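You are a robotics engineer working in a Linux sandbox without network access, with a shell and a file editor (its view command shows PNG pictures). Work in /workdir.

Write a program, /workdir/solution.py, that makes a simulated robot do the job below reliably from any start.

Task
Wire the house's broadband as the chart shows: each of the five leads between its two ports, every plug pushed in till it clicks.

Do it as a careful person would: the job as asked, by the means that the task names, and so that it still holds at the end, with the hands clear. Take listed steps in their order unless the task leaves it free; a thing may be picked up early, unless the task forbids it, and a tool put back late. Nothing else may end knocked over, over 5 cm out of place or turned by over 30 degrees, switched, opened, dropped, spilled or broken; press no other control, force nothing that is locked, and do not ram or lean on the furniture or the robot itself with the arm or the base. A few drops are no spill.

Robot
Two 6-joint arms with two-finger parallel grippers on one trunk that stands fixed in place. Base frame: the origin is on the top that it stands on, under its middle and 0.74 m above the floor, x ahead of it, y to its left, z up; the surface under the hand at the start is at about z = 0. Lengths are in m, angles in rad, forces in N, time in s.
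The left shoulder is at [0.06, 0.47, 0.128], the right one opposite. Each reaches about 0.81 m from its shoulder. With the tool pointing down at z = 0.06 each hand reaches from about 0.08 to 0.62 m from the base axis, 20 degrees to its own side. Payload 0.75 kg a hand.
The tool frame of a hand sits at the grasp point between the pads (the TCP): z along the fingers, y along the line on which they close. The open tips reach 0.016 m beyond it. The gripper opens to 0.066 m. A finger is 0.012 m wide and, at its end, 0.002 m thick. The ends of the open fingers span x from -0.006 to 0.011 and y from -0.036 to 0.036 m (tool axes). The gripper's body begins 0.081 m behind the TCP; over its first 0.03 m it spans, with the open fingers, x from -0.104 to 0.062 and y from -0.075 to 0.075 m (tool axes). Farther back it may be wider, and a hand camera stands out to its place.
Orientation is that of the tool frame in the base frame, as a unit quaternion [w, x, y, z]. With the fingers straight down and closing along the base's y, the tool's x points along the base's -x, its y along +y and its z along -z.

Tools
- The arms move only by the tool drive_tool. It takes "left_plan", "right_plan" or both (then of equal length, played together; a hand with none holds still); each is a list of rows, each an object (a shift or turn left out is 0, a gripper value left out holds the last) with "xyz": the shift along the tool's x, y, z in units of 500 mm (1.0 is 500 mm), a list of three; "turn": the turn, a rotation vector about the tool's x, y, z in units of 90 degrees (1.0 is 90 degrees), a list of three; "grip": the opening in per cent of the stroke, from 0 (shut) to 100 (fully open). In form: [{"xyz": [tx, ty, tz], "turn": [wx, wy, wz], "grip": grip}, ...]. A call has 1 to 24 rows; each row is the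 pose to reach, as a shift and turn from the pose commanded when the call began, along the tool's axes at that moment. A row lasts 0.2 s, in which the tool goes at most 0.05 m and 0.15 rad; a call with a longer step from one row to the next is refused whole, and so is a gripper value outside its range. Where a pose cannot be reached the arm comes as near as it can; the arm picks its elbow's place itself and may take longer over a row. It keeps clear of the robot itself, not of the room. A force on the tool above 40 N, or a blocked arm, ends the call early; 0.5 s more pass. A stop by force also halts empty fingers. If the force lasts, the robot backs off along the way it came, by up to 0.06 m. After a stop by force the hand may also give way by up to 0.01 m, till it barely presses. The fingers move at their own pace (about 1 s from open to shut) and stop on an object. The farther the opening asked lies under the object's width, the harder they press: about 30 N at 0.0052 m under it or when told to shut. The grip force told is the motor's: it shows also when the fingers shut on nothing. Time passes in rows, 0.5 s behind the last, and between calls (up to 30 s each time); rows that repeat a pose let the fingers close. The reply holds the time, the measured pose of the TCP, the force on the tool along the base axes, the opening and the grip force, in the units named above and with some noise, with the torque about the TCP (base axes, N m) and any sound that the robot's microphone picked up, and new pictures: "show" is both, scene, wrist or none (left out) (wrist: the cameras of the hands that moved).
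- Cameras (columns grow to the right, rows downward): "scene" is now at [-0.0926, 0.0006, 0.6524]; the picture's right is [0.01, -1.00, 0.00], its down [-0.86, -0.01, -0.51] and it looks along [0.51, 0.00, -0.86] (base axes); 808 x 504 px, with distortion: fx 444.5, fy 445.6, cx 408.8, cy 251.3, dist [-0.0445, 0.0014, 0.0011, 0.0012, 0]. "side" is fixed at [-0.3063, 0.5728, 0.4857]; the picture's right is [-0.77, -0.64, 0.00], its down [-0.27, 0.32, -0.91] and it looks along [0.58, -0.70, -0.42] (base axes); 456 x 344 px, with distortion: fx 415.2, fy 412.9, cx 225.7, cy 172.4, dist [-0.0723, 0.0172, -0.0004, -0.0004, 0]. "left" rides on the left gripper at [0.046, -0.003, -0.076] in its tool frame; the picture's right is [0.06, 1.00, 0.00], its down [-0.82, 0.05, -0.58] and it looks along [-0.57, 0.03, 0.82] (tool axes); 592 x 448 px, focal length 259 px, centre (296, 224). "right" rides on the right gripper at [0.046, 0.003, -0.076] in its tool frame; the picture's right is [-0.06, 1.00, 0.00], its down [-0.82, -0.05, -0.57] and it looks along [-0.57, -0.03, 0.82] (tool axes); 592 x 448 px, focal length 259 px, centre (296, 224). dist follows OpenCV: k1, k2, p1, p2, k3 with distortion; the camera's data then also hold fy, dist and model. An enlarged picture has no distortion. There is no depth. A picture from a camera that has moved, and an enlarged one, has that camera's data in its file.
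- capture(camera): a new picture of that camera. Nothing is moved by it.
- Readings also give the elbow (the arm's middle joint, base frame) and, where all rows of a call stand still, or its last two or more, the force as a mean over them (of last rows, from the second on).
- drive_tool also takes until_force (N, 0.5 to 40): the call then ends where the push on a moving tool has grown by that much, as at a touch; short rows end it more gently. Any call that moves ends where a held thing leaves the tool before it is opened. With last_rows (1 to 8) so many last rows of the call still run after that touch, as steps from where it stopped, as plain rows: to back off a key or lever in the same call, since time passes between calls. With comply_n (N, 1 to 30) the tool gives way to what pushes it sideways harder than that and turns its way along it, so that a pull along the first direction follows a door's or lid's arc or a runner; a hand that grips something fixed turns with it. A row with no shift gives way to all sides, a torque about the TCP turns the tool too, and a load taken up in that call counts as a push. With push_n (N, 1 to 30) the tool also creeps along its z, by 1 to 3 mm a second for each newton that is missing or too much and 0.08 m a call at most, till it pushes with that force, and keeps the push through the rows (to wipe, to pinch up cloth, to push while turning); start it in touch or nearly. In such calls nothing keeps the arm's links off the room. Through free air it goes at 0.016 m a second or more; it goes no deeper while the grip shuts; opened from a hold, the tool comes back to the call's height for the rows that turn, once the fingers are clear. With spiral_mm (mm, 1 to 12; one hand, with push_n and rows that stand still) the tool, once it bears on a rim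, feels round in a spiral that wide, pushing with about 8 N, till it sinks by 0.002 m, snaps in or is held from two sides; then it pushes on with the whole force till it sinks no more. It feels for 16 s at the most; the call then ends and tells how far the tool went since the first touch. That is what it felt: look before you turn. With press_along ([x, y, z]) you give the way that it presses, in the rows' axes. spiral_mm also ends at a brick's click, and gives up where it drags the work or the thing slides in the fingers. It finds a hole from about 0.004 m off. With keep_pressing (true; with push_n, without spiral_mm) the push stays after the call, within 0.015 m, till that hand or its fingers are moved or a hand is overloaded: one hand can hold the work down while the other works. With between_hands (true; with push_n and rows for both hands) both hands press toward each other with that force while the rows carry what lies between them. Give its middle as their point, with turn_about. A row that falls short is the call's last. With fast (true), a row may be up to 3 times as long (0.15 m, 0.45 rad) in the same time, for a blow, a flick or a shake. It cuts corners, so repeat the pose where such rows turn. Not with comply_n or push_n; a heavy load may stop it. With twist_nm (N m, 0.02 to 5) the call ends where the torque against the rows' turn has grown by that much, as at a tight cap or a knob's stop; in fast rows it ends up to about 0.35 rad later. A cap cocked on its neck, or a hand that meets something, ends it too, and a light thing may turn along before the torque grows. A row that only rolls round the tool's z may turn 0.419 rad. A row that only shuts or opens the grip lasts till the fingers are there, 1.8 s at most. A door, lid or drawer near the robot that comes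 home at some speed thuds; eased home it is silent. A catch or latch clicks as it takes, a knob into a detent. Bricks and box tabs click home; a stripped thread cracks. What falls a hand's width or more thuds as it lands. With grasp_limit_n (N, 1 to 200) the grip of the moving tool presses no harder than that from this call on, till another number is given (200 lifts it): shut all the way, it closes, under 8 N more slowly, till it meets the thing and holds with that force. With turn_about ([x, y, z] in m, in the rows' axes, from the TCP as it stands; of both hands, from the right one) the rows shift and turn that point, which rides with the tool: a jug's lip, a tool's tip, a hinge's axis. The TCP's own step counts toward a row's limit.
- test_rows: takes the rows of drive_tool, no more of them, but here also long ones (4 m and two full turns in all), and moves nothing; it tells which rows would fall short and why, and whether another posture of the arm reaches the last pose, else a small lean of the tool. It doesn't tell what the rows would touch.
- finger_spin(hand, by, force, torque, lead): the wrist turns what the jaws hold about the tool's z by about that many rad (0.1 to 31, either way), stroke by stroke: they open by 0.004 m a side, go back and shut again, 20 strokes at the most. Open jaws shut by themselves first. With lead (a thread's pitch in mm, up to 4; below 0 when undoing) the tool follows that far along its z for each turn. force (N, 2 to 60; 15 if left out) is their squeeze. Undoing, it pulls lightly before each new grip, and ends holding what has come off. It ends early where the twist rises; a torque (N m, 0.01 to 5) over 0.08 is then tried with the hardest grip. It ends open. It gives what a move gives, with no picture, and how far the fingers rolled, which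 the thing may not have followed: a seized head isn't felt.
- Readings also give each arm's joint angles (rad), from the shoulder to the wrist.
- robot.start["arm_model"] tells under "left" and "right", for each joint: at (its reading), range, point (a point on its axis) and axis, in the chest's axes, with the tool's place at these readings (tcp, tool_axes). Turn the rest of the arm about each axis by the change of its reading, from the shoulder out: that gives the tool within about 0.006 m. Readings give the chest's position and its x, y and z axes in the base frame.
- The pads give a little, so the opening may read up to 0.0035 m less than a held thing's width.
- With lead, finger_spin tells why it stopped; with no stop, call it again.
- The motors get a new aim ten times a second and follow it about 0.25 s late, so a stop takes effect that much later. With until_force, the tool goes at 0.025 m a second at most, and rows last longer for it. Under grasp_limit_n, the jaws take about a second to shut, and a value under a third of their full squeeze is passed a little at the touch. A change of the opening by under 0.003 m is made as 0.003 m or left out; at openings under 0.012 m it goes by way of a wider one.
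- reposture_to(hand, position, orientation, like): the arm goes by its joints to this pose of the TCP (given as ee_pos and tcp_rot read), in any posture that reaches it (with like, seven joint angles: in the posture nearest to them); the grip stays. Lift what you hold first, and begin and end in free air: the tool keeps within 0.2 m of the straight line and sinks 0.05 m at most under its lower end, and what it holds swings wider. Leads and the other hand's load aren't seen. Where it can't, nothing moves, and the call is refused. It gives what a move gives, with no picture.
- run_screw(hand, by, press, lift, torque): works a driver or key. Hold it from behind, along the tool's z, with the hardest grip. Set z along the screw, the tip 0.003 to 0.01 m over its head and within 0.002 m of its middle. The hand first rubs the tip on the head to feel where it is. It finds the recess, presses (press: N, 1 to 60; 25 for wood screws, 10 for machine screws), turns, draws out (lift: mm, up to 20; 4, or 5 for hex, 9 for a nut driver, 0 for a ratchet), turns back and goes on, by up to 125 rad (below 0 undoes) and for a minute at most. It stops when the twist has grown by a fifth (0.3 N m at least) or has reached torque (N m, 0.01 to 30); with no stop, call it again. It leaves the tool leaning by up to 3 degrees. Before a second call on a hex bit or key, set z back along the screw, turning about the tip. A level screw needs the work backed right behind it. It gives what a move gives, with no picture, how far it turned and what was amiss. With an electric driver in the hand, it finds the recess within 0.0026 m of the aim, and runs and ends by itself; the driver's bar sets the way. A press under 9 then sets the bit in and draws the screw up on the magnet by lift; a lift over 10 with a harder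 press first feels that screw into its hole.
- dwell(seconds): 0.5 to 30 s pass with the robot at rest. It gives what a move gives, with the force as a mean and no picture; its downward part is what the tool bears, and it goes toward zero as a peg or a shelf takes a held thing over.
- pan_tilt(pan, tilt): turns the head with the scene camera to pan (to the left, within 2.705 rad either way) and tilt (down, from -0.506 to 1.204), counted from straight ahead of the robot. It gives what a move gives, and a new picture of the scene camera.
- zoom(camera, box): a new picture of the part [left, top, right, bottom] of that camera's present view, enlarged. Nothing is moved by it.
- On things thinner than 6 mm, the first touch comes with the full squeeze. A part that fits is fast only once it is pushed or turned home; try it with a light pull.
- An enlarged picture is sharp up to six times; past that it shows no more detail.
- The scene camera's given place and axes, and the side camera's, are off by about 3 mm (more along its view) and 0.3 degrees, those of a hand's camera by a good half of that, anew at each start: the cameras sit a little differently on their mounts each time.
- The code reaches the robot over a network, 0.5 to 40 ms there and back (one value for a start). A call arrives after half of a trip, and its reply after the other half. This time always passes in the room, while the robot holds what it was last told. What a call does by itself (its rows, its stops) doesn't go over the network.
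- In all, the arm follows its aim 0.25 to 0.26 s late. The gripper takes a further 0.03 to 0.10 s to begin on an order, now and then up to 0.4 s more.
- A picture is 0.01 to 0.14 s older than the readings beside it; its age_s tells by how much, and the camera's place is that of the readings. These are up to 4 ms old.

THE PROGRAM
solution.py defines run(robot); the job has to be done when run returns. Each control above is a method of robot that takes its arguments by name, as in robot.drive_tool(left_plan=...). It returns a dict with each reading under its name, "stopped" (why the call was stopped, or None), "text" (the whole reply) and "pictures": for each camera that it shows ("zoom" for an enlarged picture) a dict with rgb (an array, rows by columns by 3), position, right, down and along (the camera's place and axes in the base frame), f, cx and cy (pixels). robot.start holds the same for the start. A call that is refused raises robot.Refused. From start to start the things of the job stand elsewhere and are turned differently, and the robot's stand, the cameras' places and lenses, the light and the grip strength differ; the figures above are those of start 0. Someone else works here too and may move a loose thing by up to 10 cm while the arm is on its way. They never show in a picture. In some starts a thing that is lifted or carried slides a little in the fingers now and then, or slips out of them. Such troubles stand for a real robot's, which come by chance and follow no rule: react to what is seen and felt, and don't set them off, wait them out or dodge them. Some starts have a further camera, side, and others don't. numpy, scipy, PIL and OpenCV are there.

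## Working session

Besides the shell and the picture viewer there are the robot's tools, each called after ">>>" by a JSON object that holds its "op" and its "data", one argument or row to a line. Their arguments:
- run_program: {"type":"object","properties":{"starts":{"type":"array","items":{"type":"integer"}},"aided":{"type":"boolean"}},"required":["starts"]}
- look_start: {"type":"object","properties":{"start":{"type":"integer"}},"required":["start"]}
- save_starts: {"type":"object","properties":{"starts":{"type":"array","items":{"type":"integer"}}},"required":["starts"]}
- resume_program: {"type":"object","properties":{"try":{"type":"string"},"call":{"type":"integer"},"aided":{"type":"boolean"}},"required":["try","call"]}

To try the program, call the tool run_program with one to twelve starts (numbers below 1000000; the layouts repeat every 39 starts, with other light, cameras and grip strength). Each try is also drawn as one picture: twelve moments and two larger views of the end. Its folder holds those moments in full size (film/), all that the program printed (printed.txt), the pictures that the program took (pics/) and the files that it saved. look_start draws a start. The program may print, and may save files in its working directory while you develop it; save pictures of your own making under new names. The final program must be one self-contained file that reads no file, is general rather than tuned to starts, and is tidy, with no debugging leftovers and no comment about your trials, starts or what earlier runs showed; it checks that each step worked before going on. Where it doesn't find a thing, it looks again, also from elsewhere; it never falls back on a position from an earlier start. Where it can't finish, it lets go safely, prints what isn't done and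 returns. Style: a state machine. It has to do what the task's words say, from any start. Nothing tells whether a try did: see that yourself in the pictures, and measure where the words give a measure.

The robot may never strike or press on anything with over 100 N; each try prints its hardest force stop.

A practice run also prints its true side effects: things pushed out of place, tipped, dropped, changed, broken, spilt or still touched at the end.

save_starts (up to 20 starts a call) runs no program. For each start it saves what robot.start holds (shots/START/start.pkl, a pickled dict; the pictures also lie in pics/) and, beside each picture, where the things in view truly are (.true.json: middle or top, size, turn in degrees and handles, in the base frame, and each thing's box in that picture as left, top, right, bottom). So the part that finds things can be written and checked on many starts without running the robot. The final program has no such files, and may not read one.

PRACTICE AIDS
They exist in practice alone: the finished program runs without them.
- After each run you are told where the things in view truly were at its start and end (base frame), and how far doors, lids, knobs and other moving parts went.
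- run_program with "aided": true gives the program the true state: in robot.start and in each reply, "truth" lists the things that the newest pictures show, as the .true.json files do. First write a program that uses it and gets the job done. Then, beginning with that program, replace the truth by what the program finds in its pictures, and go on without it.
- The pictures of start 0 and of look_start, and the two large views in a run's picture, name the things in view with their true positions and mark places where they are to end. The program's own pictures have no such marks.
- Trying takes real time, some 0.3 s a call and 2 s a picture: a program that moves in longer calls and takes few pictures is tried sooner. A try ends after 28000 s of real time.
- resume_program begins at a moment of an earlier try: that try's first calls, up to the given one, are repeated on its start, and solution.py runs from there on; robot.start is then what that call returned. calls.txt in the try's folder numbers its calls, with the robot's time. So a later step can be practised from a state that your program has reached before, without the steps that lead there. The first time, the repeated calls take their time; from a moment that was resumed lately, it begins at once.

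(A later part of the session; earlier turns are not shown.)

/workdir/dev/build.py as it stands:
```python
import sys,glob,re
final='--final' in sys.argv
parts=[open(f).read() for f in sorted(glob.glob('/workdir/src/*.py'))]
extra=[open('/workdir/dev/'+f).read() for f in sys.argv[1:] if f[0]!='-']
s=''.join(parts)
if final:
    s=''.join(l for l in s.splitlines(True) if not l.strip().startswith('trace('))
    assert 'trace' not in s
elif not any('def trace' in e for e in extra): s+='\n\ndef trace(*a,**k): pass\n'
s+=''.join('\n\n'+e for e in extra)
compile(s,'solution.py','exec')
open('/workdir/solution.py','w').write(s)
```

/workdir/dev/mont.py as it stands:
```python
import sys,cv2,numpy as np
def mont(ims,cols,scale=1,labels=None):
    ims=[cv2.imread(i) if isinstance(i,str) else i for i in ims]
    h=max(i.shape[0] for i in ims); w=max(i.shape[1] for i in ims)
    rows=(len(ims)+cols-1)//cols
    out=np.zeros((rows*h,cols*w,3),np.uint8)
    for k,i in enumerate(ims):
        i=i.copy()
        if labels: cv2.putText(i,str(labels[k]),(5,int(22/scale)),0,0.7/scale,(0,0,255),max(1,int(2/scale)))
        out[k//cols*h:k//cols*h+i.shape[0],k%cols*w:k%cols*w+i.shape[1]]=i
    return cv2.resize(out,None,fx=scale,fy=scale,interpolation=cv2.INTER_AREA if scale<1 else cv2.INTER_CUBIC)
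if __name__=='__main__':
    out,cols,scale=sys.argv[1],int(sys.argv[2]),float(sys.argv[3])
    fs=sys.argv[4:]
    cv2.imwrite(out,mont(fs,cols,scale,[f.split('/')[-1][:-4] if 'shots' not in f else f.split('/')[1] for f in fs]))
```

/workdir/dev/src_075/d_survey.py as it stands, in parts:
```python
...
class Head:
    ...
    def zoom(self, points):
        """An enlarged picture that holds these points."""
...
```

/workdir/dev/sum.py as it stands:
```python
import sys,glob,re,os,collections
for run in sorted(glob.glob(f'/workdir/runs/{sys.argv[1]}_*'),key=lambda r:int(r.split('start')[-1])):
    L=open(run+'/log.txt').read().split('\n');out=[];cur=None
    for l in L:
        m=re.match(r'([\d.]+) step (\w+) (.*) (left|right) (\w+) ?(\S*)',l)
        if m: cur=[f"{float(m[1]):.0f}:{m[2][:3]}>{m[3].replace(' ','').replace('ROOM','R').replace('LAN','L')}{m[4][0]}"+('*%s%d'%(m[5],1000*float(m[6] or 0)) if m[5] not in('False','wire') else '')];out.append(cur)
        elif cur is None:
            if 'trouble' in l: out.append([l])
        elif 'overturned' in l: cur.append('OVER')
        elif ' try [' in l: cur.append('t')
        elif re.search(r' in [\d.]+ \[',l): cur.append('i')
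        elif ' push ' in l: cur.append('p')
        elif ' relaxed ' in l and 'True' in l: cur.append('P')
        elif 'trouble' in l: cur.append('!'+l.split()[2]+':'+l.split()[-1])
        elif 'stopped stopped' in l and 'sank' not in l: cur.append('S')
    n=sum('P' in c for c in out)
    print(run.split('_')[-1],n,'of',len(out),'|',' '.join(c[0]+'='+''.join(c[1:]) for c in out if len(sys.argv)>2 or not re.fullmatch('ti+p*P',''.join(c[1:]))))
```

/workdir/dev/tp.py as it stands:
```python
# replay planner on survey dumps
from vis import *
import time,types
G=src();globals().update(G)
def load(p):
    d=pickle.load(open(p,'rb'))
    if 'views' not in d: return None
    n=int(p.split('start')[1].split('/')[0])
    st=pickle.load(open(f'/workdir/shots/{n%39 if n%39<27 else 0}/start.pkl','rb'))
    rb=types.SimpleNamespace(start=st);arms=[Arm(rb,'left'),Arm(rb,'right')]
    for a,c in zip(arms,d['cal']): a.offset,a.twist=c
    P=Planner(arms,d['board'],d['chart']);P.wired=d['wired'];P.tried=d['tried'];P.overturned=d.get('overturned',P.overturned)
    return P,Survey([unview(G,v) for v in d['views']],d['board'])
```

```bash
cd /workdir/dev && python3 sum.py 075 | cut -c1-600; python3 sum.py 075 all | grep start113 | cut -c1-1800
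```

```text
start74 10 of 12 | 316:red>R4r*shift235= 457:gre>R2l*shift235=
start113 7 of 60 | 344:red>R4r*shift235= 391:red>L2l*shift235=!hover:seen 414:red>R4r*shift235=!hover:seen 436:red>L2l*shift220=!hover:seen 458:red>R4r*shift220=!hover:seen 479:red>L2l*shift250=!hover:seen 501:red>R4r*shift205=!hover:seen 522:red>L2l*shift205=!hover:seen 543:red>R4r*shift190=!hover:seen 566:red>L2l*shift235=!hover:seen 590:red>R4r*shift235=!hover:seen 612:red>L2l*shift220=!hover:seen 634:red>R4r*shift220=!hover:seen 656:red>R4r*shift175=!hover:seen 680:red>R4r*shift250=!hover:seen 700:red>L2l*shift250=!hover:seen 722:red>L2l*shift205=!hover:seen 742:red>R4r*shift205=!hover:see
start119 10 of 10 | 28:blu>R1r=tiiiiiitiiiiP
start120 7 of 10 | 139:blu>L3l*lay30= 286:blu>R1r*draw85= 417:gre>R2l*lay0=
start121 10 of 13 | 274:yel>R3r*draw105= 305:yel>R3r=!straddle:lead 339:yel>R3r*lay30=
start122 10 of 12 | 482:gre>R2r=!descend:lead 514:gre>R2r*lay30=
start123 10 of 11 | 331:gre>R2l*lay0=
start124 10 of 13 | 27:yel>L4r*layhook0= 276:yel>L4r*lay30= 422:gre>R2l*lay0=
start125 10 of 16 | 28:gre>WANl*layhook0= 292:yel>L4r*draw75= 322:yel>L4r*lay30= 474:gre>R2l*lay0= 566:gre>L1l=!grasp:alone 598:gre>L1r*lay65=
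start128 10 of 17 | 179:red>L2r*draw55= 273:gre>R2r=!lift:should 524:yel>R3r=!straddle:lead 561:yel>R3r*draw55= 588:yel>R3r*lay30= 672:yel>L4r*draw75= 704:yel>L4r*draw85=
start131 10 of 18 | 179:red>L2l*draw45= 208:red>L2r*lay30= 550:gre>WANl*lay45= 586:gre>WANl*lay45= 621:gre>WANl*lay65= 655:gre>WANl*lay75= 691:gre>WANl*lay95= 728:gre>WANl*lay105=
start132 10 of 12 | 177:red>L2r*draw135= 207:red>L2r*lay45=
start113 7 of 60 | 28:blu>L3r=tiiipP 75:blu>R1r=tiiiiippP 130:gre>LINEl=tiiippppP 190:gre>WANl=tiiippP 242:yel>L4r=tiiipppP 296:yel>R3r=tiiippP 344:red>R4r*shift235= 391:red>L2l*shift235=!hover:seen 414:red>R4r*shift235=!hover:seen 436:red>L2l*shift220=!hover:seen 458:red>R4r*shift220=!hover:seen 479:red>L2l*shift250=!hover:seen 501:red>R4r*shift205=!hover:seen 522:red>L2l*shift205=!hover:seen 543:red>R4r*shift190=!hover:seen 566:red>L2l*shift235=!hover:seen 590:red>R4r*shift235=!hover:seen 612:red>L2l*shift220=!hover:seen 634:red>R4r*shift220=!hover:seen 656:red>R4r*shift175=!hover:seen 680:red>R4r*shift250=!hover:seen 700:red>L2l*shift250=!hover:seen 722:red>L2l*shift205=!hover:seen 742:red>R4r*shift205=!hover:seen 764:red>R4r*shift190=!hover:seen 788:red>L2l*shift235=!hover:seen 812:red>L2l*shift220=!hover:seen 835:red>R4r*shift235=!hover:seen 856:red>R4r*shift220=!hover:seen 878:red>L2l*shift250=!hover:seen 902:red>R4r*shift175=!hover:seen 926:red>L2l*shift190=!hover:seen 948:red>R4r*shift250=!hover:seen 969:red>L2l*shift205=!hover:seen 992:gre>R2l*shift235=!grasp:alone 1026:red>R4r*shift205=!hover:seen 1049:gre>R2l*shift220=!grasp:alone 1082:red>L2l*shift235=!hover:seen 1106:red>R4r*shift190=!hover:seen 1130:gre>R2l*shift250=!grasp:alone 1166:red>L2l*shift220=!hover:seen 1190:red>R4r*shift235=!hover:seen 1212:gre>L1l=tiiipppP 1268:gre>R2r=!descend:lead 1302:gre>R2r*lay30=S!lay_down:stop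)!let_go:aim 1349:gre>R2l*lay95= 1390:gre>R2l*draw45=!descend:seen 1415:gre>R2l*draw65= 1448:gre>R2l*lay0= 1492:gre>R2r=OVER 1542:gre>R2l*lay0= 1590:gre>R2l*lay65= 1634:gre>R2l*lay0=!hover:seen 1662:gre>R2l*lay65= 1710:gre>R2l*lay65= 1753:gre>R2l*lay30=!hover:seen 1779:gre>R2l*lay0=!hover:seen 1806:gre>R2l*lay45= 1848:gre>R2l*lay65= 1889:red>L2l*shift235=!grasp:alone!survey:tries
```

```bash
cd /workdir/dev && cat rp.py; ls -la --time-style=full-iso ../runs/075_start120/ | tail -8; ls -la --time-style=full-iso ../runs/075_start120/pics | tail -5;  ls -la --time-style=full-iso ../runs/075_*/calls.txt; dmesg 2>/dev/null | tail -15
```

```text
# replay the planner on the head pictures of any run: rp.py RUN_startS idx,...
from tp import *
CH={'grey':['LINE','WAN'],'blue':['LAN 3','ROOM 1'],'green':['LAN 1','ROOM 2'],'yellow':['LAN 4','ROOM 3'],'red':['LAN 2','ROOM 4']}
def heads(run):
    P=[]
    for f in sorted(glob.glob(f'/workdir/runs/{run}/pics/*_zoom.json'),key=lambda f:int(f.split('/')[-1].split('_')[0])):
        if json.load(open(f))['position'][2]>0.55: P.append((int(f.split('/')[-1].split('_')[0]),f[:-5]))
    return P,[(a[1],b[1]) for a,b in zip(P,P[1:]) if b[0]==a[0]+1]
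BC={}
def state(run,k):
    P,S=heads(run);n=int(run.split('start')[1])
    if run not in BC: BC[run]=find_board(View(loadpic(P[0][1])))
    board=BC[run];st=pickle.load(open(f'/workdir/shots/{n%39 if n%39<27 else 0}/start.pkl','rb'))
    rb=types.SimpleNamespace(start=st);pl=Planner([Arm(rb,'left'),Arm(rb,'right')],board,CH)
    T=Survey([View(loadpic(f)) for f in S[k]],board)
    pl.wired={p for c in CH for p in CH[c] if T.shows_plug(c,port_pose(board,p))>0.5}
    loose=sum(p.score>.7 and T.at(T.open,move(p.T,BOOT.mean(0)))>.5 for p in T.plugs['grey'])
    if loose>=2: pl.wired-={'LINE','WAN'}
    elif loose==1 and 'WAN' in pl.wired: pl.wired-={'LINE'}
    return pl,T
def show(pl,T):
    box={}
    G['trace']=lambda tag,*a,steps=(),**k:box.setdefault('steps',[]).append(k['way']) if tag=='way' else None
    s=pl.next_step(T);print('wired',len(pl.wired))
    for e in pl.ends:
        if any(e.under.values()): print('  end',e.colour,e.port,'plug' if e.plug is not None else '-',len(e.course),'cost %.1f'%e.cost,{c:[int(min(v)),int(max(v))] for c,v in e.under.items() if v},'hook'*bool(e.hook))
    print('  ',' | '.join('%s>%s %s%d %.1f'%(t.end.colour[:4],t.end.port,t.errand,t.behind*1000,t.cost) for t in sorted([t for t in box['steps'] if t.arm],key=lambda t:t.cost)[:8]))
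    if s:
        print('  =>',s.end.colour,s.end.port,s.errand,s.behind,s.arm.side,'from',s.spot[:2,3],round(yaw_of(s.spot)/DEG),end=' ')
        if s.errand!='wire':
            c,t=(pl.place_for if s.errand!='draw' else pl.draw_for)(s,inv(s.grasp));t=t@inv(s.grasp);print('to',t[:2,3],round(yaw_of(t)/DEG),'cost %.1f'%c,end='')
        print()
    return s
if __name__=='__main__':
    np.set_printoptions(precision=3)
    for k in eval('['+sys.argv[2]+']'): print(k,end=' ');show(*state(sys.argv[1],k))
-rw-r--r--   1 agent agent   22533 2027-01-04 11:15:01.367660028 +0000 s067_held.jpg
-rw-r--r--   1 agent agent  336222 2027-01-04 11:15:11.089702951 +0000 s068.pkl
-rw-r--r--   1 agent agent   24997 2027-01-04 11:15:11.196889938 +0000 s068_held.jpg
-rw-r--r--   1 agent agent   24851 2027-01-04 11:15:11.236426546 +0000 s069_sight.jpg
-rw-r--r--   1 agent agent  334034 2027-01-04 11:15:15.441155904 +0000 s070.pkl
-rw-r--r--   1 agent agent   24626 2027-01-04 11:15:15.489890161 +0000 s070_held.jpg
-rw-r--r--   1 agent agent   24508 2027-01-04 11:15:15.504487809 +0000 s071_sight.jpg
-rw-r--r--   1 agent agent  103742 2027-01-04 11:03:59.718841560 +0000 solution.py
-rw-r--r-- 1 agent agent 339403 1970-01-01 00:00:00.000000000 +0000 316_zoom.png
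-rw-r--r-- 1 agent agent    191 1970-01-01 00:00:00.000000000 +0000 329_zoom.json
-rw-r--r-- 1 agent agent 610187 1970-01-01 00:00:00.000000000 +0000 329_zoom.png
-rw-r--r-- 1 agent agent    193 1970-01-01 00:00:00.000000000 +0000 330_zoom.json
-rw-r--r-- 1 agent agent 618757 1970-01-01 00:00:00.000000000 +0000 330_zoom.png
-rw-r--r-- 1 agent agent 22058 1970-01-01 00:00:00.000000000 +0000 ../runs/075_start113/calls.txt
-rw-r--r-- 1 agent agent  6928 1970-01-01 00:00:00.000000000 +0000 ../runs/075_start119/calls.txt
-rw-r--r-- 1 agent agent  6086 1970-01-01 00:00:00.000000000 +0000 ../runs/075_start120/calls.txt
-rw-r--r-- 1 agent agent  7970 1970-01-01 00:00:00.000000000 +0000 ../runs/075_start121/calls.txt
-rw-r--r-- 1 agent agent  7488 1970-01-01 00:00:00.000000000 +0000 ../runs/075_start122/calls.txt
-rw-r--r-- 1 agent agent  7149 1970-01-01 00:00:00.000000000 +0000 ../runs/075_start123/calls.txt
-rw-r--r-- 1 agent agent  7997 1970-01-01 00:00:00.000000000 +0000 ../runs/075_start124/calls.txt
-rw-r--r-- 1 agent agent  9371 1970-01-01 00:00:00.000000000 +0000 ../runs/075_start125/calls.txt
-rw-r--r-- 1 agent agent  9715 1970-01-01 00:00:00.000000000 +0000 ../runs/075_start128/calls.txt
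-rw-r--r-- 1 agent agent 10325 1970-01-01 00:00:00.000000000 +0000 ../runs/075_start131/calls.txt
-rw-r--r-- 1 agent agent  7483 1970-01-01 00:00:00.000000000 +0000 ../runs/075_start132/calls.txt
-rw-r--r-- 1 agent agent  7574 1970-01-01 00:00:00.000000000 +0000 ../runs/075_start74/calls.txt
```

```bash
cd /workdir && cat src/d_survey.py
```

```text
# ------------------------------------------------- what the head camera shows

BOARD_FRONT = 0.02  # how far the wooden base stands out before the ports
LEAD_LENGTH, CORD_STEP = 0.45, 0.005
FEET = np.array([[-0.06, 0], [0.06, 0.47], [0.06, -0.47]])  # where the head's mast and the two arms stand
FOOT_RADIUS = 0.125
TABLE = (-0.06, 0.62, -0.56, 0.56)  # the part of the top that is searched: x from, x to, y from, y to


def from_robot(points):
    """How far places on the table lie from the robot's feet, or from the strips behind them."""
    return norm(np.maximum(points[..., None, :2] - FEET, [0, -np.inf])).min(-1) - FOOT_RADIUS


class Head:
    def __init__(self, robot):
        self.robot, self.view, self.angles = robot, None, None

    def turn(self, pan, tilt):
        if (pan, tilt) != self.angles:
            self.view, self.angles = View(self.robot.pan_tilt(pan=pan, tilt=tilt)["pictures"]["scene"]), (pan, tilt)

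    def zoom(self, points):
        """An enlarged picture that holds these points."""
        pixels = self.view.pixels(move(inv(self.view.T), points))
        size = np.array([self.view.width, self.view.height])
        half = size / 2 * np.clip((np.ptp(pixels, axis=0) / size).max(), 1 / 6, 1)
        middle = ((pixels.min(0) + pixels.max(0)) / 2).clip(half, size - half)
        box = np.r_[middle - half, middle + half].round().astype(int).tolist()
        return View(self.robot.zoom(camera="scene", box=box)["pictures"]["zoom"])


@dataclass
class Plug:
    colour: str
    T: np.ndarray
    score: float
    overturned: bool


class Survey:
    """The table as some pictures show it: where each lead's colour lies, and the loose plugs."""

    def __init__(self, views, board):
        self.xs, self.ys = np.arange(*TABLE[:2], MM), np.arange(*TABLE[2:], MM)
        self.places = grid(self.xs, self.ys, [LYING_HEIGHT]).reshape(len(self.xs), len(self.ys), 3)
        on_board = move(inv(board), self.places)
        beside = (on_board[..., 1] < BOARD_ENDS[0]) | (on_board[..., 1] > BOARD_ENDS[1])
        self.before = -on_board[..., 0]
        self.low = ((self.before - 0.03) / 0.08).clip(0.2, 1)  # how near to the table a wired cord hangs
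        searched = ((self.before > -0.025) | beside) & (from_robot(self.places) > 0)
        self.open = searched & ((self.before > BOARD_FRONT) | beside)
        margins = []
        for view in views:
            pixels = view.pixels(move(inv(view.T), self.places))
            margins.append(np.minimum(pixels, [view.width - 1, view.height - 1] - pixels).min(2))
        self.source = np.where(searched & (np.max(margins, 0) > 1), np.argmax(margins, 0), -1)
        self.white = np.median(np.concatenate([
            sample(view.rgb, view.pixels(move(inv(view.T), self.places[self.open & (self.source == k)][::17])))
            for k, view in enumerate(views)]), 0)
        self.tones = [Tones(view, self.white, 0.75) for view in views]
        image = np.zeros(self.places.shape, np.float32)
        for k, tones in enumerate(self.tones):
            image[self.source == k] = tones.at(inv(tones.view.T), self.places[self.source == k])[0]
        self.shade = image.mean(2)
        self.maps = {colour: likeness(image, colour) for colour in HUES}
        self.maps["grey"] *= 1 - ndimage.maximum_filter(self.maps["blue"], 7)  # a blue cord's rim looks grey
        self.plugs = {colour: self.find_plugs(colour) for colour in HUES if colour != "grey"}
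        for plug in itertools.chain(*self.plugs.values()):  # so does every plug's nose
            nose = norm(self.places - move(plug.T, NOSE.mean(0))) < 12 * MM
            self.maps[plug.colour][nose] = np.maximum(self.maps[plug.colour], self.maps["grey"])[nose]
            self.maps["grey"][nose] = 0
        self.plugs["grey"] = self.find_plugs("grey")

    def find_plugs(self, colour):
        """The plugs of a colour, the clearest first."""
        thick = blur(self.maps[colour], 3.5)
        thick *= blur(thick, 12) < 0.7
        peaks = np.argwhere((thick > 0.55) & (thick == ndimage.maximum_filter(thick, 21)) & (self.source >= 0))
        taken, found = [], []
        for i, j in sorted(peaks.tolist(), key=lambda at: (not self.open[at[0], at[1]], -thick[at[0], at[1]])):
            place, tones = self.places[i, j], self.tones[self.source[i, j]]
            if len(taken) == 18 or any(norm(place - other) < 10 * MM for other in taken):
                continue
            taken.append(place)
            to_camera = inv(tones.view.T)
            poses = [to_camera @ pose(place, (0, 0, yaw)) @ pose(-BOOT.mean(0)) for yaw in np.arange(0, 360, 12) * DEG]
            near = grid(np.arange(-12, 13, 2), np.arange(-12, 13, 2), [0])
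            rows, columns = (near[:, :2] + (i, j)).clip(0, np.array(thick.shape) - 1).T
            near = near[thick[rows, columns] > 0.45]
            score, T = best_pose(tones, poses, near * MM @ to_camera[:3, :3].T, colour)
            if score > 0.4:
                poses = [T @ pose(turn=(0, 0, yaw)) for yaw in np.arange(-9, 10, 3) * DEG]
                near = grid(np.arange(-3, 3.1, 0.75), np.arange(-3, 3.1, 0.75), [0])
                score, T = best_pose(tones, poses, near * MM @ to_camera[:3, :3].T, colour)
                found.append(Plug(colour, tones.view.T @ T, score, nose_is_plain(tones, T)))
        plugs = []
        for plug in sorted(found, key=lambda plug: -plug.score):
            middle = move(plug.T, BOOT.mean(0))
            if plug.score > 0.55 and all(norm(move(other.T, BOOT.mean(0)) - middle) > 12 * MM for other in plugs):
                plugs.append(plug)
        return plugs

    def at(self, image, points):
        """A map's values at places on the table."""
        return sample(np.asarray(image, np.float32), (points[..., 1::-1] - [self.ys[0], self.xs[0]]) / MM)

    def follow(self, colour, start, way):
        """The course of a cord from a place and heading on, across the gaps where it is hidden."""
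        cord, turns = blur(self.maps[colour], 1.2), np.linspace(-0.36, 0.36, 7)
        courses, headings, scores = start[None, None, :2], np.array([way]), np.zeros(1)
        best = (0.0, courses[0])
        for _ in range(int(LEAD_LENGTH / CORD_STEP)):
            headings = (headings[:, None] + turns).ravel()
            ends = np.repeat(courses[:, -1], len(turns), 0) + CORD_STEP * np.c_[np.cos(headings), np.sin(headings)]
            scores = (scores[:, None] - 2 * turns ** 2).ravel() + self.at(cord, ends) - 0.25
            order = np.argsort(-scores)
            cells = np.c_[ends / (2 * MM), headings / 0.15][order].round()
            kept = order[np.sort(np.unique(cells, axis=0, return_index=True)[1])[:200]]
            courses = np.concatenate([courses[kept // len(turns)], ends[kept, None]], 1)
            headings, scores = headings[kept], scores[kept]
            best = max(best, (scores[0], courses[0]), key=lambda entry: entry[0])
        return best[1]

    def whole_course(self, colour):
        """The course of a cord from end to end, for when neither of its plugs shows."""
        cord = blur(self.maps[colour], 1.2) * self.open
        start = self.places[np.unravel_index(cord.argmax(), cord.shape)]
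        part = max((self.follow(colour, start, way) for way in np.arange(0, 360, 45) * DEG), key=len)
        return self.follow(colour, part[-1], heading(part[-min(4, len(part))] - part[-1]))

    def hidden_by(self, upper, lower, course):
        """The points on the lower lead's course at which the upper one shows in its stead."""
        points = np.linspace(course, np.r_[course[1:], course[-1:]], 5, endpoint=False, axis=1)
        shown = (self.at(self.maps[upper], points) - self.at(self.maps[lower], points)).clip(0).sum(1)
        return np.flatnonzero(shown > 0.7)

    def own_crossing(self, course):
        """The two points at which a course crosses itself, or none. The upper strand, whose shade runs on
        unbroken, comes first."""
        def strand(k):
            return flat_pose(*course[k - 1:k + 2].mean(0), 0, heading(course[k + 2] - course[k - 2]))

        def unevenness(k):
            shades = self.at(self.shade, move(strand(k), grid(range(-7, 8), [-1, 0, 1], [0]) * MM))
            return np.abs(shades[3:] - shades[:-3]).mean()

        pairs = [(i, j) for i, j in itertools.combinations(range(4, len(course) - 2), 2) if j > i + 12]
        for i, j in sorted(pairs, key=lambda pair: norm(course[pair[0]] - course[pair[1]]))[:1]:
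            before, after = (course[[i - 4, i + 4]] - course[j]) @ strand(j)[:2, 1]
            if norm(course[i] - course[j]) < 4 * MM and before * after < -(4 * MM) ** 2:
                return sorted((i, j), key=unevenness)
        return []

    def hanging(self, colour):
        """The map of a lead that hangs from its ports, as it would show from straight above."""
        eye = self.tones[0].view.T[:3, 3]
        height = np.interp(self.before, [0.04, 0.1, 0.19], [PORT_HEIGHT, 0.038, LYING_HEIGHT])
        scale = (eye[2] - LYING_HEIGHT) / (eye[2] - height)
        return self.at(self.maps[colour], eye + (self.places - eye) * scale[..., None])

    def shows_plug(self, colour, T):
        """How much of a boot of this colour shows at a pose: up to 1, and 1 where it is out of sight."""
        points = move(T, grid(np.arange(-22, -5, 2), [-4, 0, 4], [6]) * MM)
        seen = [tones.at(inv(tones.view.T), points) for tones in self.tones]
        return max((likeness(tones, colour).mean() for tones, usable in seen if usable.all()), default=1)
```

```bash
cd /workdir/dev && grep -v " go " ../runs/075_start113/log.txt | awk '$1+0>=340 && $1+0<=460' | cut -c1-330 | grep -v "state"; python3 top.py 075_start113 0,6,7,8 -0.05 0.52 -0.4 0.4
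```

```text
   344.4 survey red>ROOM 4 shift235 22.5 | red>ROOM 4 shift220 23.0 | red>ROOM 4 shift250 24.0 | red>LAN 2 shift235 25.1 | red>ROOM 4 draw45 25.4 | red>ROOM 4 draw55 25.6 | red>LAN 2 shift220 25.6 | red>ROOM 4 draw65 25.6 | red>ROOM 4 draw75 25.8 | red>ROOM 4 draw145 26.4 | red>ROOM 4 draw85 26.5 | red>ROOM 4 draw155 26.6 s053
344.4 step red ROOM 4 right shift 0.235 
   353.6 cord 0.735 [-3.6 -2.2 7.3 0.0 -0.0 -5.0] s054
   357.9 cord 0.706 [1.3 0.5 -2.0 0.0 -0.0 -0.0] s055
   361.7 down [0.1 -0.9 -1.2 0.0 0.0 0.0] [ 1.4  4.7 -1.5] 
   363.2 down [0.6 -0.5 -0.7 0.0 0.0 0.0] [-0.6  0.4  1.7] 
   364.4 down [-0.3 -0.3 2.6 0.0 0.0 0.0] [-1.8 -1.5 14.7] 
   366.6 width 0.0031 
   366.6 pinch red {'grey': 0.0, 'blue': 0.0, 'green': 0.0, 'yellow': 0.0, 'red': 1.2} s056
   369.6 lay [ 0.11 -0.05  0.02] 0.269 
   390.9 survey red>LAN 2 shift235 6.5 | red>LAN 2 shift220 7.0 | red>ROOM 4 shift235 7.0 | red>ROOM 4 shift220 7.5 | red>LAN 2 shift250 8.0 | red>LAN 2 shift205 8.5 | red>ROOM 4 shift205 9.0 | red>ROOM 4 shift190 10.5 | red>ROOM 4 shift250 11.7 | red>ROOM 4 shift175 12.0 | red>LAN 2 shift190 16.2 | red>LAN 2 shift175 17.8 s057
390.9 step red LAN 2 left shift 0.235 
   403.2 cord 0 [0.0 0.0 -0.0 -0.0 -0.0 0.0] s058
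   403.2 cord 0 [-4.0 -7.5 15.0 -0.0 -0.0 0.0] s059
   403.2 cord 0 [-7.9 -15.1 30.0 -0.0 -0.0 0.0] s060
   403.2 cord 0 [-11.9 -22.6 45.0 -0.0 -0.0 0.0] s061
403.2 trouble hover the red lead is not where it was seen 
   414.3 survey red>ROOM 4 shift235 7.0 | red>LAN 2 shift220 7.5 | red>ROOM 4 shift220 7.5 | red>LAN 2 shift250 8.5 | red>ROOM 4 shift205 9.0 | red>LAN 2 shift205 9.0 | red>ROOM 4 shift190 10.5 | red>LAN 2 shift235 11.0 | red>ROOM 4 shift250 11.9 | red>ROOM 4 shift175 12.0 | red>LAN 2 shift190 16.6 | red>LAN 2 shift175 18.3 s062
414.3 step red ROOM 4 right shift 0.235 
   424.9 cord 0 [0.0 0.0 -0.0 0.0 0.0 -0.0] s063
   424.9 cord 0 [2.2 8.3 15.0 0.0 0.0 -0.0] s064
   424.9 cord 0 [4.4 16.6 30.0 0.0 0.0 -0.0] s065
   424.9 cord 0 [6.5 24.9 45.0 0.0 0.0 -0.0] s066
424.9 trouble hover the red lead is not where it was seen 
   435.6 survey red>LAN 2 shift220 7.5 | red>ROOM 4 shift220 8.0 | red>LAN 2 shift250 8.5 | red>LAN 2 shift205 9.0 | red>ROOM 4 shift205 9.5 | red>LAN 2 shift235 11.0 | red>ROOM 4 shift190 11.0 | red>ROOM 4 shift235 11.5 | red>ROOM 4 shift250 12.2 | red>ROOM 4 shift175 12.5 | red>LAN 2 shift190 16.7 | red>LAN 2 shift175 18.3 s06
435.6 step red LAN 2 left shift 0.22 
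   447.3 cord 0 [0.0 0.0 -0.0 -0.0 -0.0 0.0] s068
   447.3 cord 0 [-2.9 -8.1 15.0 -0.0 -0.0 0.0] s069
   447.3 cord 0 [-5.8 -16.3 30.0 -0.0 -0.0 0.0] s070
   447.3 cord 0 [-8.7 -24.4 45.0 -0.0 -0.0 0.0] s071
447.3 trouble hover the red lead is not where it was seen 
   458.2 survey red>ROOM 4 shift220 8.0 | red>LAN 2 shift250 9.0 | red>ROOM 4 shift205 9.5 | red>LAN 2 shift205 9.5 | red>ROOM 4 shift190 11.0 | red>LAN 2 shift235 11.5 | red>ROOM 4 shift235 11.5 | red>LAN 2 shift220 12.0 | red>ROOM 4 shift250 12.4 | red>ROOM 4 shift175 12.5 | red>LAN 2 shift190 17.1 | red>LAN 2 shift175 18.8 s0
458.2 step red ROOM 4 right shift 0.22 
61 surveys
```

View /workdir/dev/v/m.png

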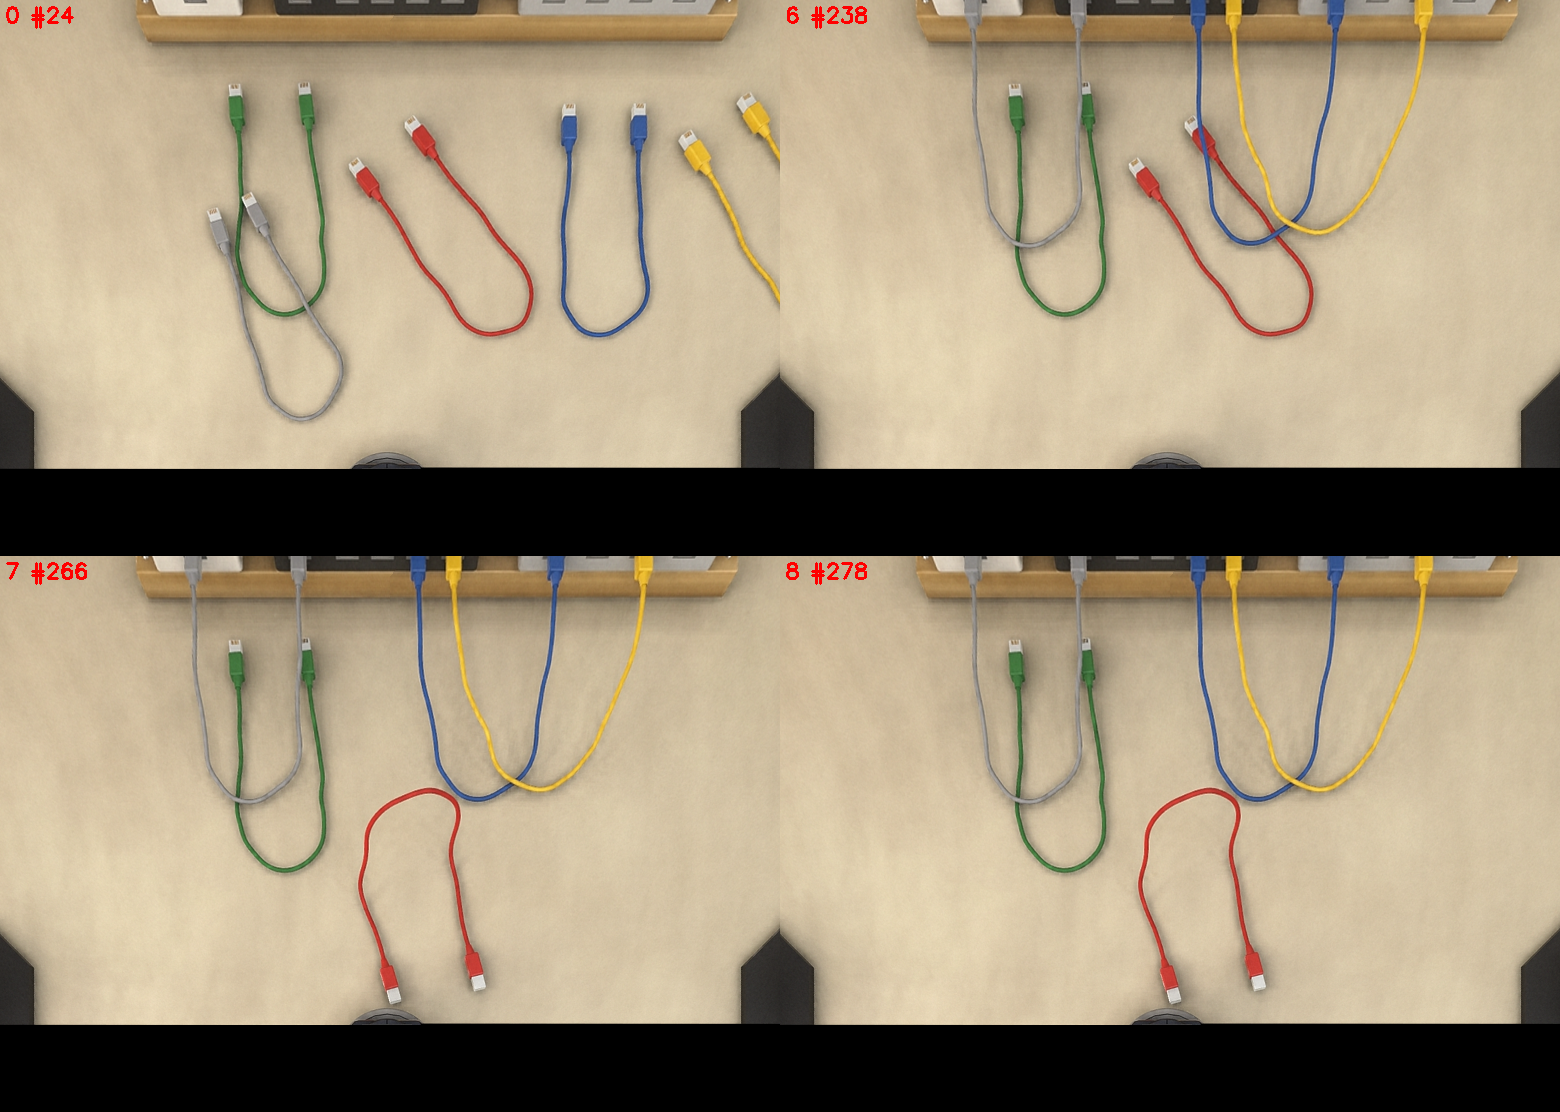

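```bash
cd /workdir/dev && awk '$1+0>=364 && $1+0<=392' ../runs/075_start113/log.txt | cut -c1-200 | grep -v survey; ls ../runs/075_start113/film; python3 - <<'E'
import cv2,glob
from mont import mont
r='/workdir/runs/075_start113/'
fs=[glob.glob(r+'s%03d_*.jpg'%i)[0] for i in [55,56,58,63,68,73]]+sorted(glob.glob(r+'film/*.png'))[2:5]
ims=[cv2.resize(cv2.imread(f),(592,448)) for f in fs]
cv2.imwrite('v/m.png',mont(ims,3,0.9,[f.split('/')[-1] for f in fs]))
E
```

```text
      364.4 go r moved [-0 2 2 0 -2 2] err [2 -4 -5 0 12 -4] lead [-4 0 7 -3 -15 6] tcp [-0 0 3] q [ 1.29  0.29  1.96 -0.18  1.01  2.25]
   364.4 down [-0.3 -0.3 2.6 0.0 0.0 0.0] [-1.8 -1.5 14.7] 
      365.5 go r moved [2 1 -2 -1 3 3] err [1 1 -1 -1 3 2] lead [-1 -16 -5 0 -2 -2] tcp [-0 -0 0] q [ 1.29  0.29  1.96 -0.18  1.01  2.25]
365.5 state grasp 
   366.6 width 0.0031 
   366.6 pinch red {'grey': 0.0, 'blue': 0.0, 'green': 0.0, 'yellow': 0.0, 'red': 1.2} s056
366.6 state lift 
      369.6 go r moved [86 -75 -202 30 282 33] err [1 -3 3 -3 -3 5] lead [-1 -25 -18 5 7 -8] tcp [0 -0 0] q [ 1.38  0.21  1.76 -0.16  1.29  2.28]
369.6 state lay_down 
   369.6 lay [ 0.11 -0.05  0.02] 0.269 
      378.3 go r moved [98 247 -137 68 -60 464] err [-2 -1 2 -3 1 7] lead [2 -4 -1 -1 -3 -4] tcp [1 -1 -0] q [ 1.48  0.46  1.62 -0.09  1.23  2.75]
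      379.6 go r moved [3 5 7 1 -14 3] err [1 -1 4 -1 -1 6] lead [1 -3 -2 3 -1 -9] tcp [-0 -1 -0] q [ 1.48  0.47  1.62 -0.08  1.22  2.75]
      380.7 go r moved [0 6 -2 0 -3 3] err [1 2 -2 -2 4 6] lead [-4 -6 -10 3 -6 -9] tcp [-0 -0 -0] q [ 1.48  0.47  1.62 -0.09  1.22  2.75]
380.7 state let_go 
382.1 state withdraw 
      387.2 go r moved [-378 60 -675 -50 571 -437] err [-2 1 -1 4 -1 -4] lead [-1 -6 -14 -8 5 1] tcp [0 0 -0] q [ 1.1   0.53  0.94 -0.14  1.79  2.31]
      390.9 go r moved [-1022 -1121 1195 136 -202 -2188] err [-3 -1 3 4 1 1] lead [1 -10 -3 -1 2 -4] tcp [-1 0 -1] q [ 0.08 -0.58  2.14 -0.    1.59  0.12]
390.9 step red LAN 2 left shift 0.235 
390.9 state hover 
00_0s.png
01_36s.png
02_100s.png
03_164s.png
04_261s.png
05_414s.png
06_645s.png
07_796s.png
08_987s.png
09_1219s.png
10_1590s.png
11_1942s.png
```

View /workdir/dev/v/m.png

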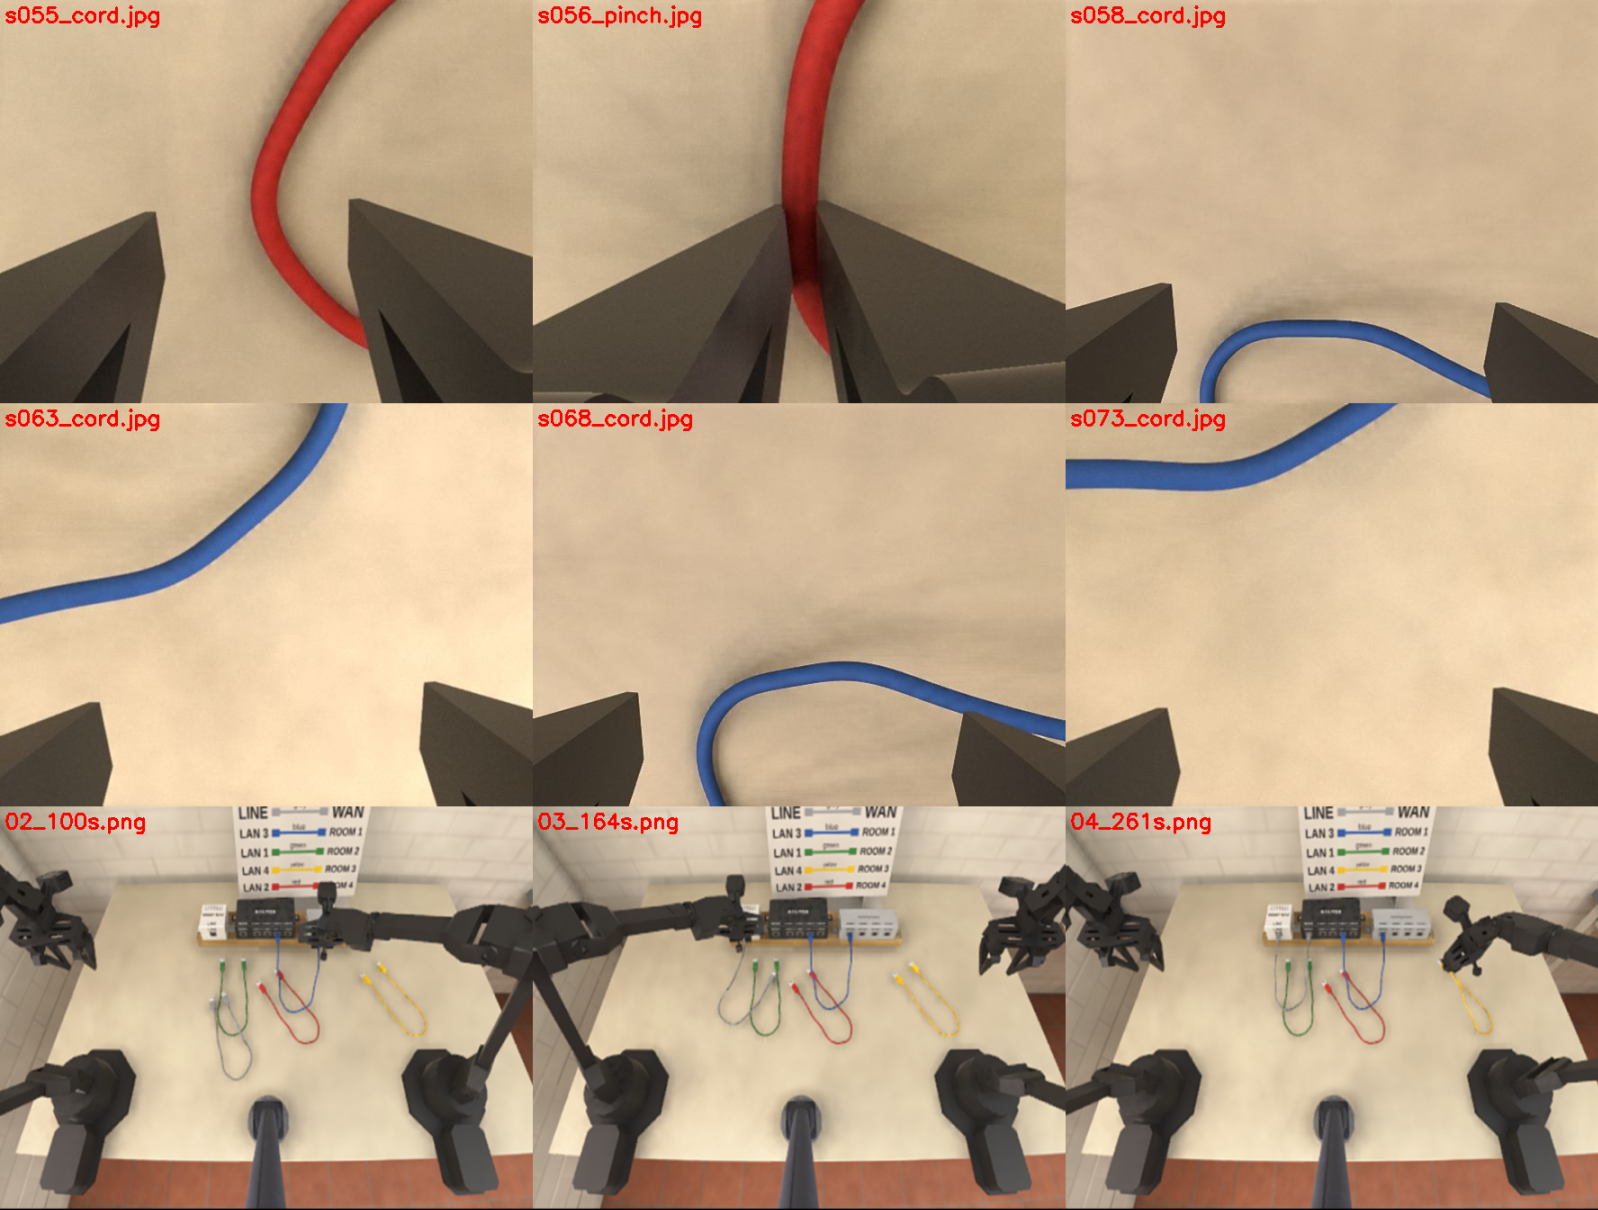

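```bash
cd /workdir && awk '$2+0>=364 && $2+0<=392' runs/075_start113/calls.txt; ls runs/075_start113/pics | grep -v zoom | head -12; cat > solution.py <<'E'
import cv2
def run(robot):
    for c in ('scene','right','side'):
        try: r=robot.capture(camera=c)
        except robot.Refused: continue
        cv2.imwrite(f'v_{c}.png',r['pictures'][c]['rgb'][...,::-1])
    print(r['right_ee_pos'])
    r=robot.reposture_to(hand='left',position=[0.22,0.22,0.13],orientation=[0.6124,0.6124,0.3536,-0.3536][::1]) if 0 else None
E
```

```text
216 364.4 s drive_tool
217 365.5 s drive_tool
218 366.6 s drive_tool
219 366.6 s zoom
220 369.6 s drive_tool
221 375.1 s drive_tool
222 378.3 s drive_tool
223 379.6 s drive_tool
224 380.7 s drive_tool
225 382.1 s drive_tool
226 387.2 s drive_tool
227 390.9 s drive_tool
228 391.0 s zoom
229 391.0 s zoom
000_left.json
000_left.png
000_right.json
000_right.png
000_scene.json
000_scene.png
000_side.json
000_side.png
006_scene.json
006_scene.png
008_scene.json
008_scene.png
```

```bash
cd /workdir && cat > solution.py <<'E'
import cv2
def run(robot):
    for c in ('scene','right','side'):
        r=robot.capture(camera=c)
        cv2.imwrite(f'v_{c}.png',r['pictures'][c]['rgb'][...,::-1])
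    r=robot.zoom(camera='side',box=[90,100,318,272])
    cv2.imwrite(f'v_zoom.png',r['pictures']['zoom']['rgb'][...,::-1])
    print(r['right_ee_pos'])
E
```

```text
(no output)
```

>>> {"op": "resume_program", "data": {
  "try": "075_start113",
  "call": 221
}}

```text
start 113: the program crashed; ended at 375 s after 4 calls; force stops 0; side effects: nb red lead is still touched; picture: runs/076_start113/film.png
truly, at the start (base frame, m): grey lead middle [0.179, 0.106, 0.004]; grey plug middle [0.285, 0.173, 0.006], turned -72.0 degrees; grey plug middle [0.302, 0.134, 0.007], turned -63.0 degrees; blue lead middle [0.268, -0.225, 0.003]; blue plug middle [0.392, -0.188, 0.006], turned -90.0 degrees; blue plug middle [0.392, -0.26, 0.006], turned -90.0 degrees; green lead middle [0.289, 0.111, 0.003]; green plug middle [0.412, 0.155, 0.006], turned -86.0 degrees; green plug middle [0.414, 0.083, 0.006], turned -84.0 degrees; yellow lead middle [0.28, -0.417, 0.003]; yellow plug middle [0.366, -0.32, 0.006], turned -57.0 degrees; yellow plug middle [0.405, -0.38, 0.006], turned -57.0 degrees; red lead middle [0.26, -0.082, 0.003]; red plug middle [0.338, 0.021, 0.006], turned -53.0 degrees; red plug middle [0.381, -0.037, 0.006], turned -53.0 degrees; wiring chart middle [0.688, -0.103, 0.173], turned -88.0 degrees
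truly, at the end (base frame, m): grey lead middle [0.354, 0.137, 0.03]; grey plug middle [0.474, 0.185, 0.054], turned -90.0 degrees; grey plug middle [0.474, 0.084, 0.054], turned -90.0 degrees; blue lead middle [0.355, -0.097, 0.028]; blue plug middle [0.474, -0.03, 0.054], turned -89.0 degrees; blue plug middle [0.474, -0.162, 0.054], turned -91.0 degrees; green lead middle [0.289, 0.111, 0.003]; green plug middle [0.412, 0.155, 0.006], turned -87.0 degrees; green plug middle [0.414, 0.083, 0.006], turned -83.0 degrees; yellow lead middle [0.358, -0.156, 0.029]; yellow plug middle [0.474, -0.064, 0.054], turned -90.0 degrees; yellow plug middle [0.474, -0.246, 0.054], turned -90.0 degrees; red lead middle [0.114, -0.054, 0.141]; red plug middle [0.083, -0.003, 0.024], turned -70.0 degrees; red plug middle [0.101, -0.096, 0.023], turned -74.0 degrees
Traceback (most recent call last):
  File "solution.py", line 8, in run
    print(r['right_ee_pos'])
          ~^^^^^^^^^^^^^^^^
KeyError: 'right_ee_pos'
```

>>> {"op": "resume_program", "data": {
  "try": "075_start113",
  "call": 225
}}

```text
start 113: the program crashed; ended at 382 s after 4 calls; force stops 0; side effects: nb red lead is still touched; picture: runs/077_start113/film.png
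truly, at the start (base frame, m): grey lead middle [0.179, 0.106, 0.004]; grey plug middle [0.285, 0.173, 0.006], turned -72.0 degrees; grey plug middle [0.302, 0.134, 0.007], turned -63.0 degrees; blue lead middle [0.268, -0.225, 0.003]; blue plug middle [0.392, -0.188, 0.006], turned -90.0 degrees; blue plug middle [0.392, -0.26, 0.006], turned -90.0 degrees; green lead middle [0.289, 0.111, 0.003]; green plug middle [0.412, 0.155, 0.006], turned -86.0 degrees; green plug middle [0.414, 0.083, 0.006], turned -84.0 degrees; yellow lead middle [0.28, -0.417, 0.003]; yellow plug middle [0.366, -0.32, 0.006], turned -57.0 degrees; yellow plug middle [0.405, -0.38, 0.006], turned -57.0 degrees; red lead middle [0.26, -0.082, 0.003]; red plug middle [0.338, 0.021, 0.006], turned -53.0 degrees; red plug middle [0.381, -0.037, 0.006], turned -53.0 degrees; wiring chart middle [0.688, -0.103, 0.173], turned -88.0 degrees
truly, at the end (base frame, m): grey lead middle [0.354, 0.137, 0.03]; grey plug middle [0.474, 0.185, 0.054], turned -90.0 degrees; grey plug middle [0.474, 0.084, 0.054], turned -90.0 degrees; blue lead middle [0.355, -0.097, 0.028]; blue plug middle [0.474, -0.03, 0.054], turned -89.0 degrees; blue plug middle [0.474, -0.162, 0.054], turned -91.0 degrees; green lead middle [0.289, 0.111, 0.003]; green plug middle [0.412, 0.155, 0.006], turned -87.0 degrees; green plug middle [0.414, 0.083, 0.006], turned -83.0 degrees; yellow lead middle [0.358, -0.156, 0.029]; yellow plug middle [0.474, -0.064, 0.054], turned -90.0 degrees; yellow plug middle [0.474, -0.246, 0.054], turned -90.0 degrees; red lead middle [0.161, -0.025, 0.05]; red plug middle [0.106, 0.006, 0.006], turned -68.0 degrees; red plug middle [0.113, -0.087, 0.006], turned -70.0 degrees
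Traceback (most recent call last):
  File "solution.py", line 8, in run
    print(r['right_ee_pos'])
          ~^^^^^^^^^^^^^^^^
KeyError: 'right_ee_pos'
```

>>> {"op": "resume_program", "data": {
  "try": "075_start113",
  "call": 226
}}

```text
start 113: the program crashed; ended at 387 s after 4 calls; force stops 0; side effects: none; picture: runs/078_start113/film.png
truly, at the start (base frame, m): grey lead middle [0.179, 0.106, 0.004]; grey plug middle [0.285, 0.173, 0.006], turned -72.0 degrees; grey plug middle [0.302, 0.134, 0.007], turned -63.0 degrees; blue lead middle [0.268, -0.225, 0.003]; blue plug middle [0.392, -0.188, 0.006], turned -90.0 degrees; blue plug middle [0.392, -0.26, 0.006], turned -90.0 degrees; green lead middle [0.289, 0.111, 0.003]; green plug middle [0.412, 0.155, 0.006], turned -86.0 degrees; green plug middle [0.414, 0.083, 0.006], turned -84.0 degrees; yellow lead middle [0.28, -0.417, 0.003]; yellow plug middle [0.366, -0.32, 0.006], turned -57.0 degrees; yellow plug middle [0.405, -0.38, 0.006], turned -57.0 degrees; red lead middle [0.26, -0.082, 0.003]; red plug middle [0.338, 0.021, 0.006], turned -53.0 degrees; red plug middle [0.381, -0.037, 0.006], turned -53.0 degrees; wiring chart middle [0.688, -0.103, 0.173], turned -88.0 degrees
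truly, at the end (base frame, m): grey lead middle [0.354, 0.137, 0.03]; grey plug middle [0.474, 0.185, 0.054], turned -90.0 degrees; grey plug middle [0.474, 0.084, 0.054], turned -90.0 degrees; blue lead middle [0.355, -0.097, 0.028]; blue plug middle [0.474, -0.03, 0.054], turned -89.0 degrees; blue plug middle [0.474, -0.162, 0.054], turned -91.0 degrees; green lead middle [0.289, 0.111, 0.003]; green plug middle [0.412, 0.155, 0.006], turned -87.0 degrees; green plug middle [0.414, 0.083, 0.006], turned -83.0 degrees; yellow lead middle [0.358, -0.156, 0.029]; yellow plug middle [0.474, -0.064, 0.054], turned -90.0 degrees; yellow plug middle [0.474, -0.246, 0.054], turned -90.0 degrees; red lead middle [0.189, -0.027, 0.041]; red plug middle [0.087, -0.002, 0.008], turned -74.0 degrees; red plug middle [0.1, -0.09, 0.007], turned -76.0 degrees; wiring chart middle [0.688, -0.103, 0.173], turned -88.0 degrees
Traceback (most recent call last):
  File "solution.py", line 8, in run
    print(r['right_ee_pos'])
          ~^^^^^^^^^^^^^^^^
KeyError: 'right_ee_pos'
```

```bash
cd /workdir && python3 dev/build.py --final; cd dev; python3 - <<'E'
import cv2,glob
from mont import mont
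fs=[f'/workdir/runs/{r}_start113/v_{c}.png' for r in('076','077','078') for c in('scene','right','side')]
ims=[cv2.resize(cv2.imread(f),(592,420)) for f in fs]
cv2.imwrite('v/m.png',mont(ims,3,0.9,[f[14:] for f in fs]))
E
```

```text
(no output)
```

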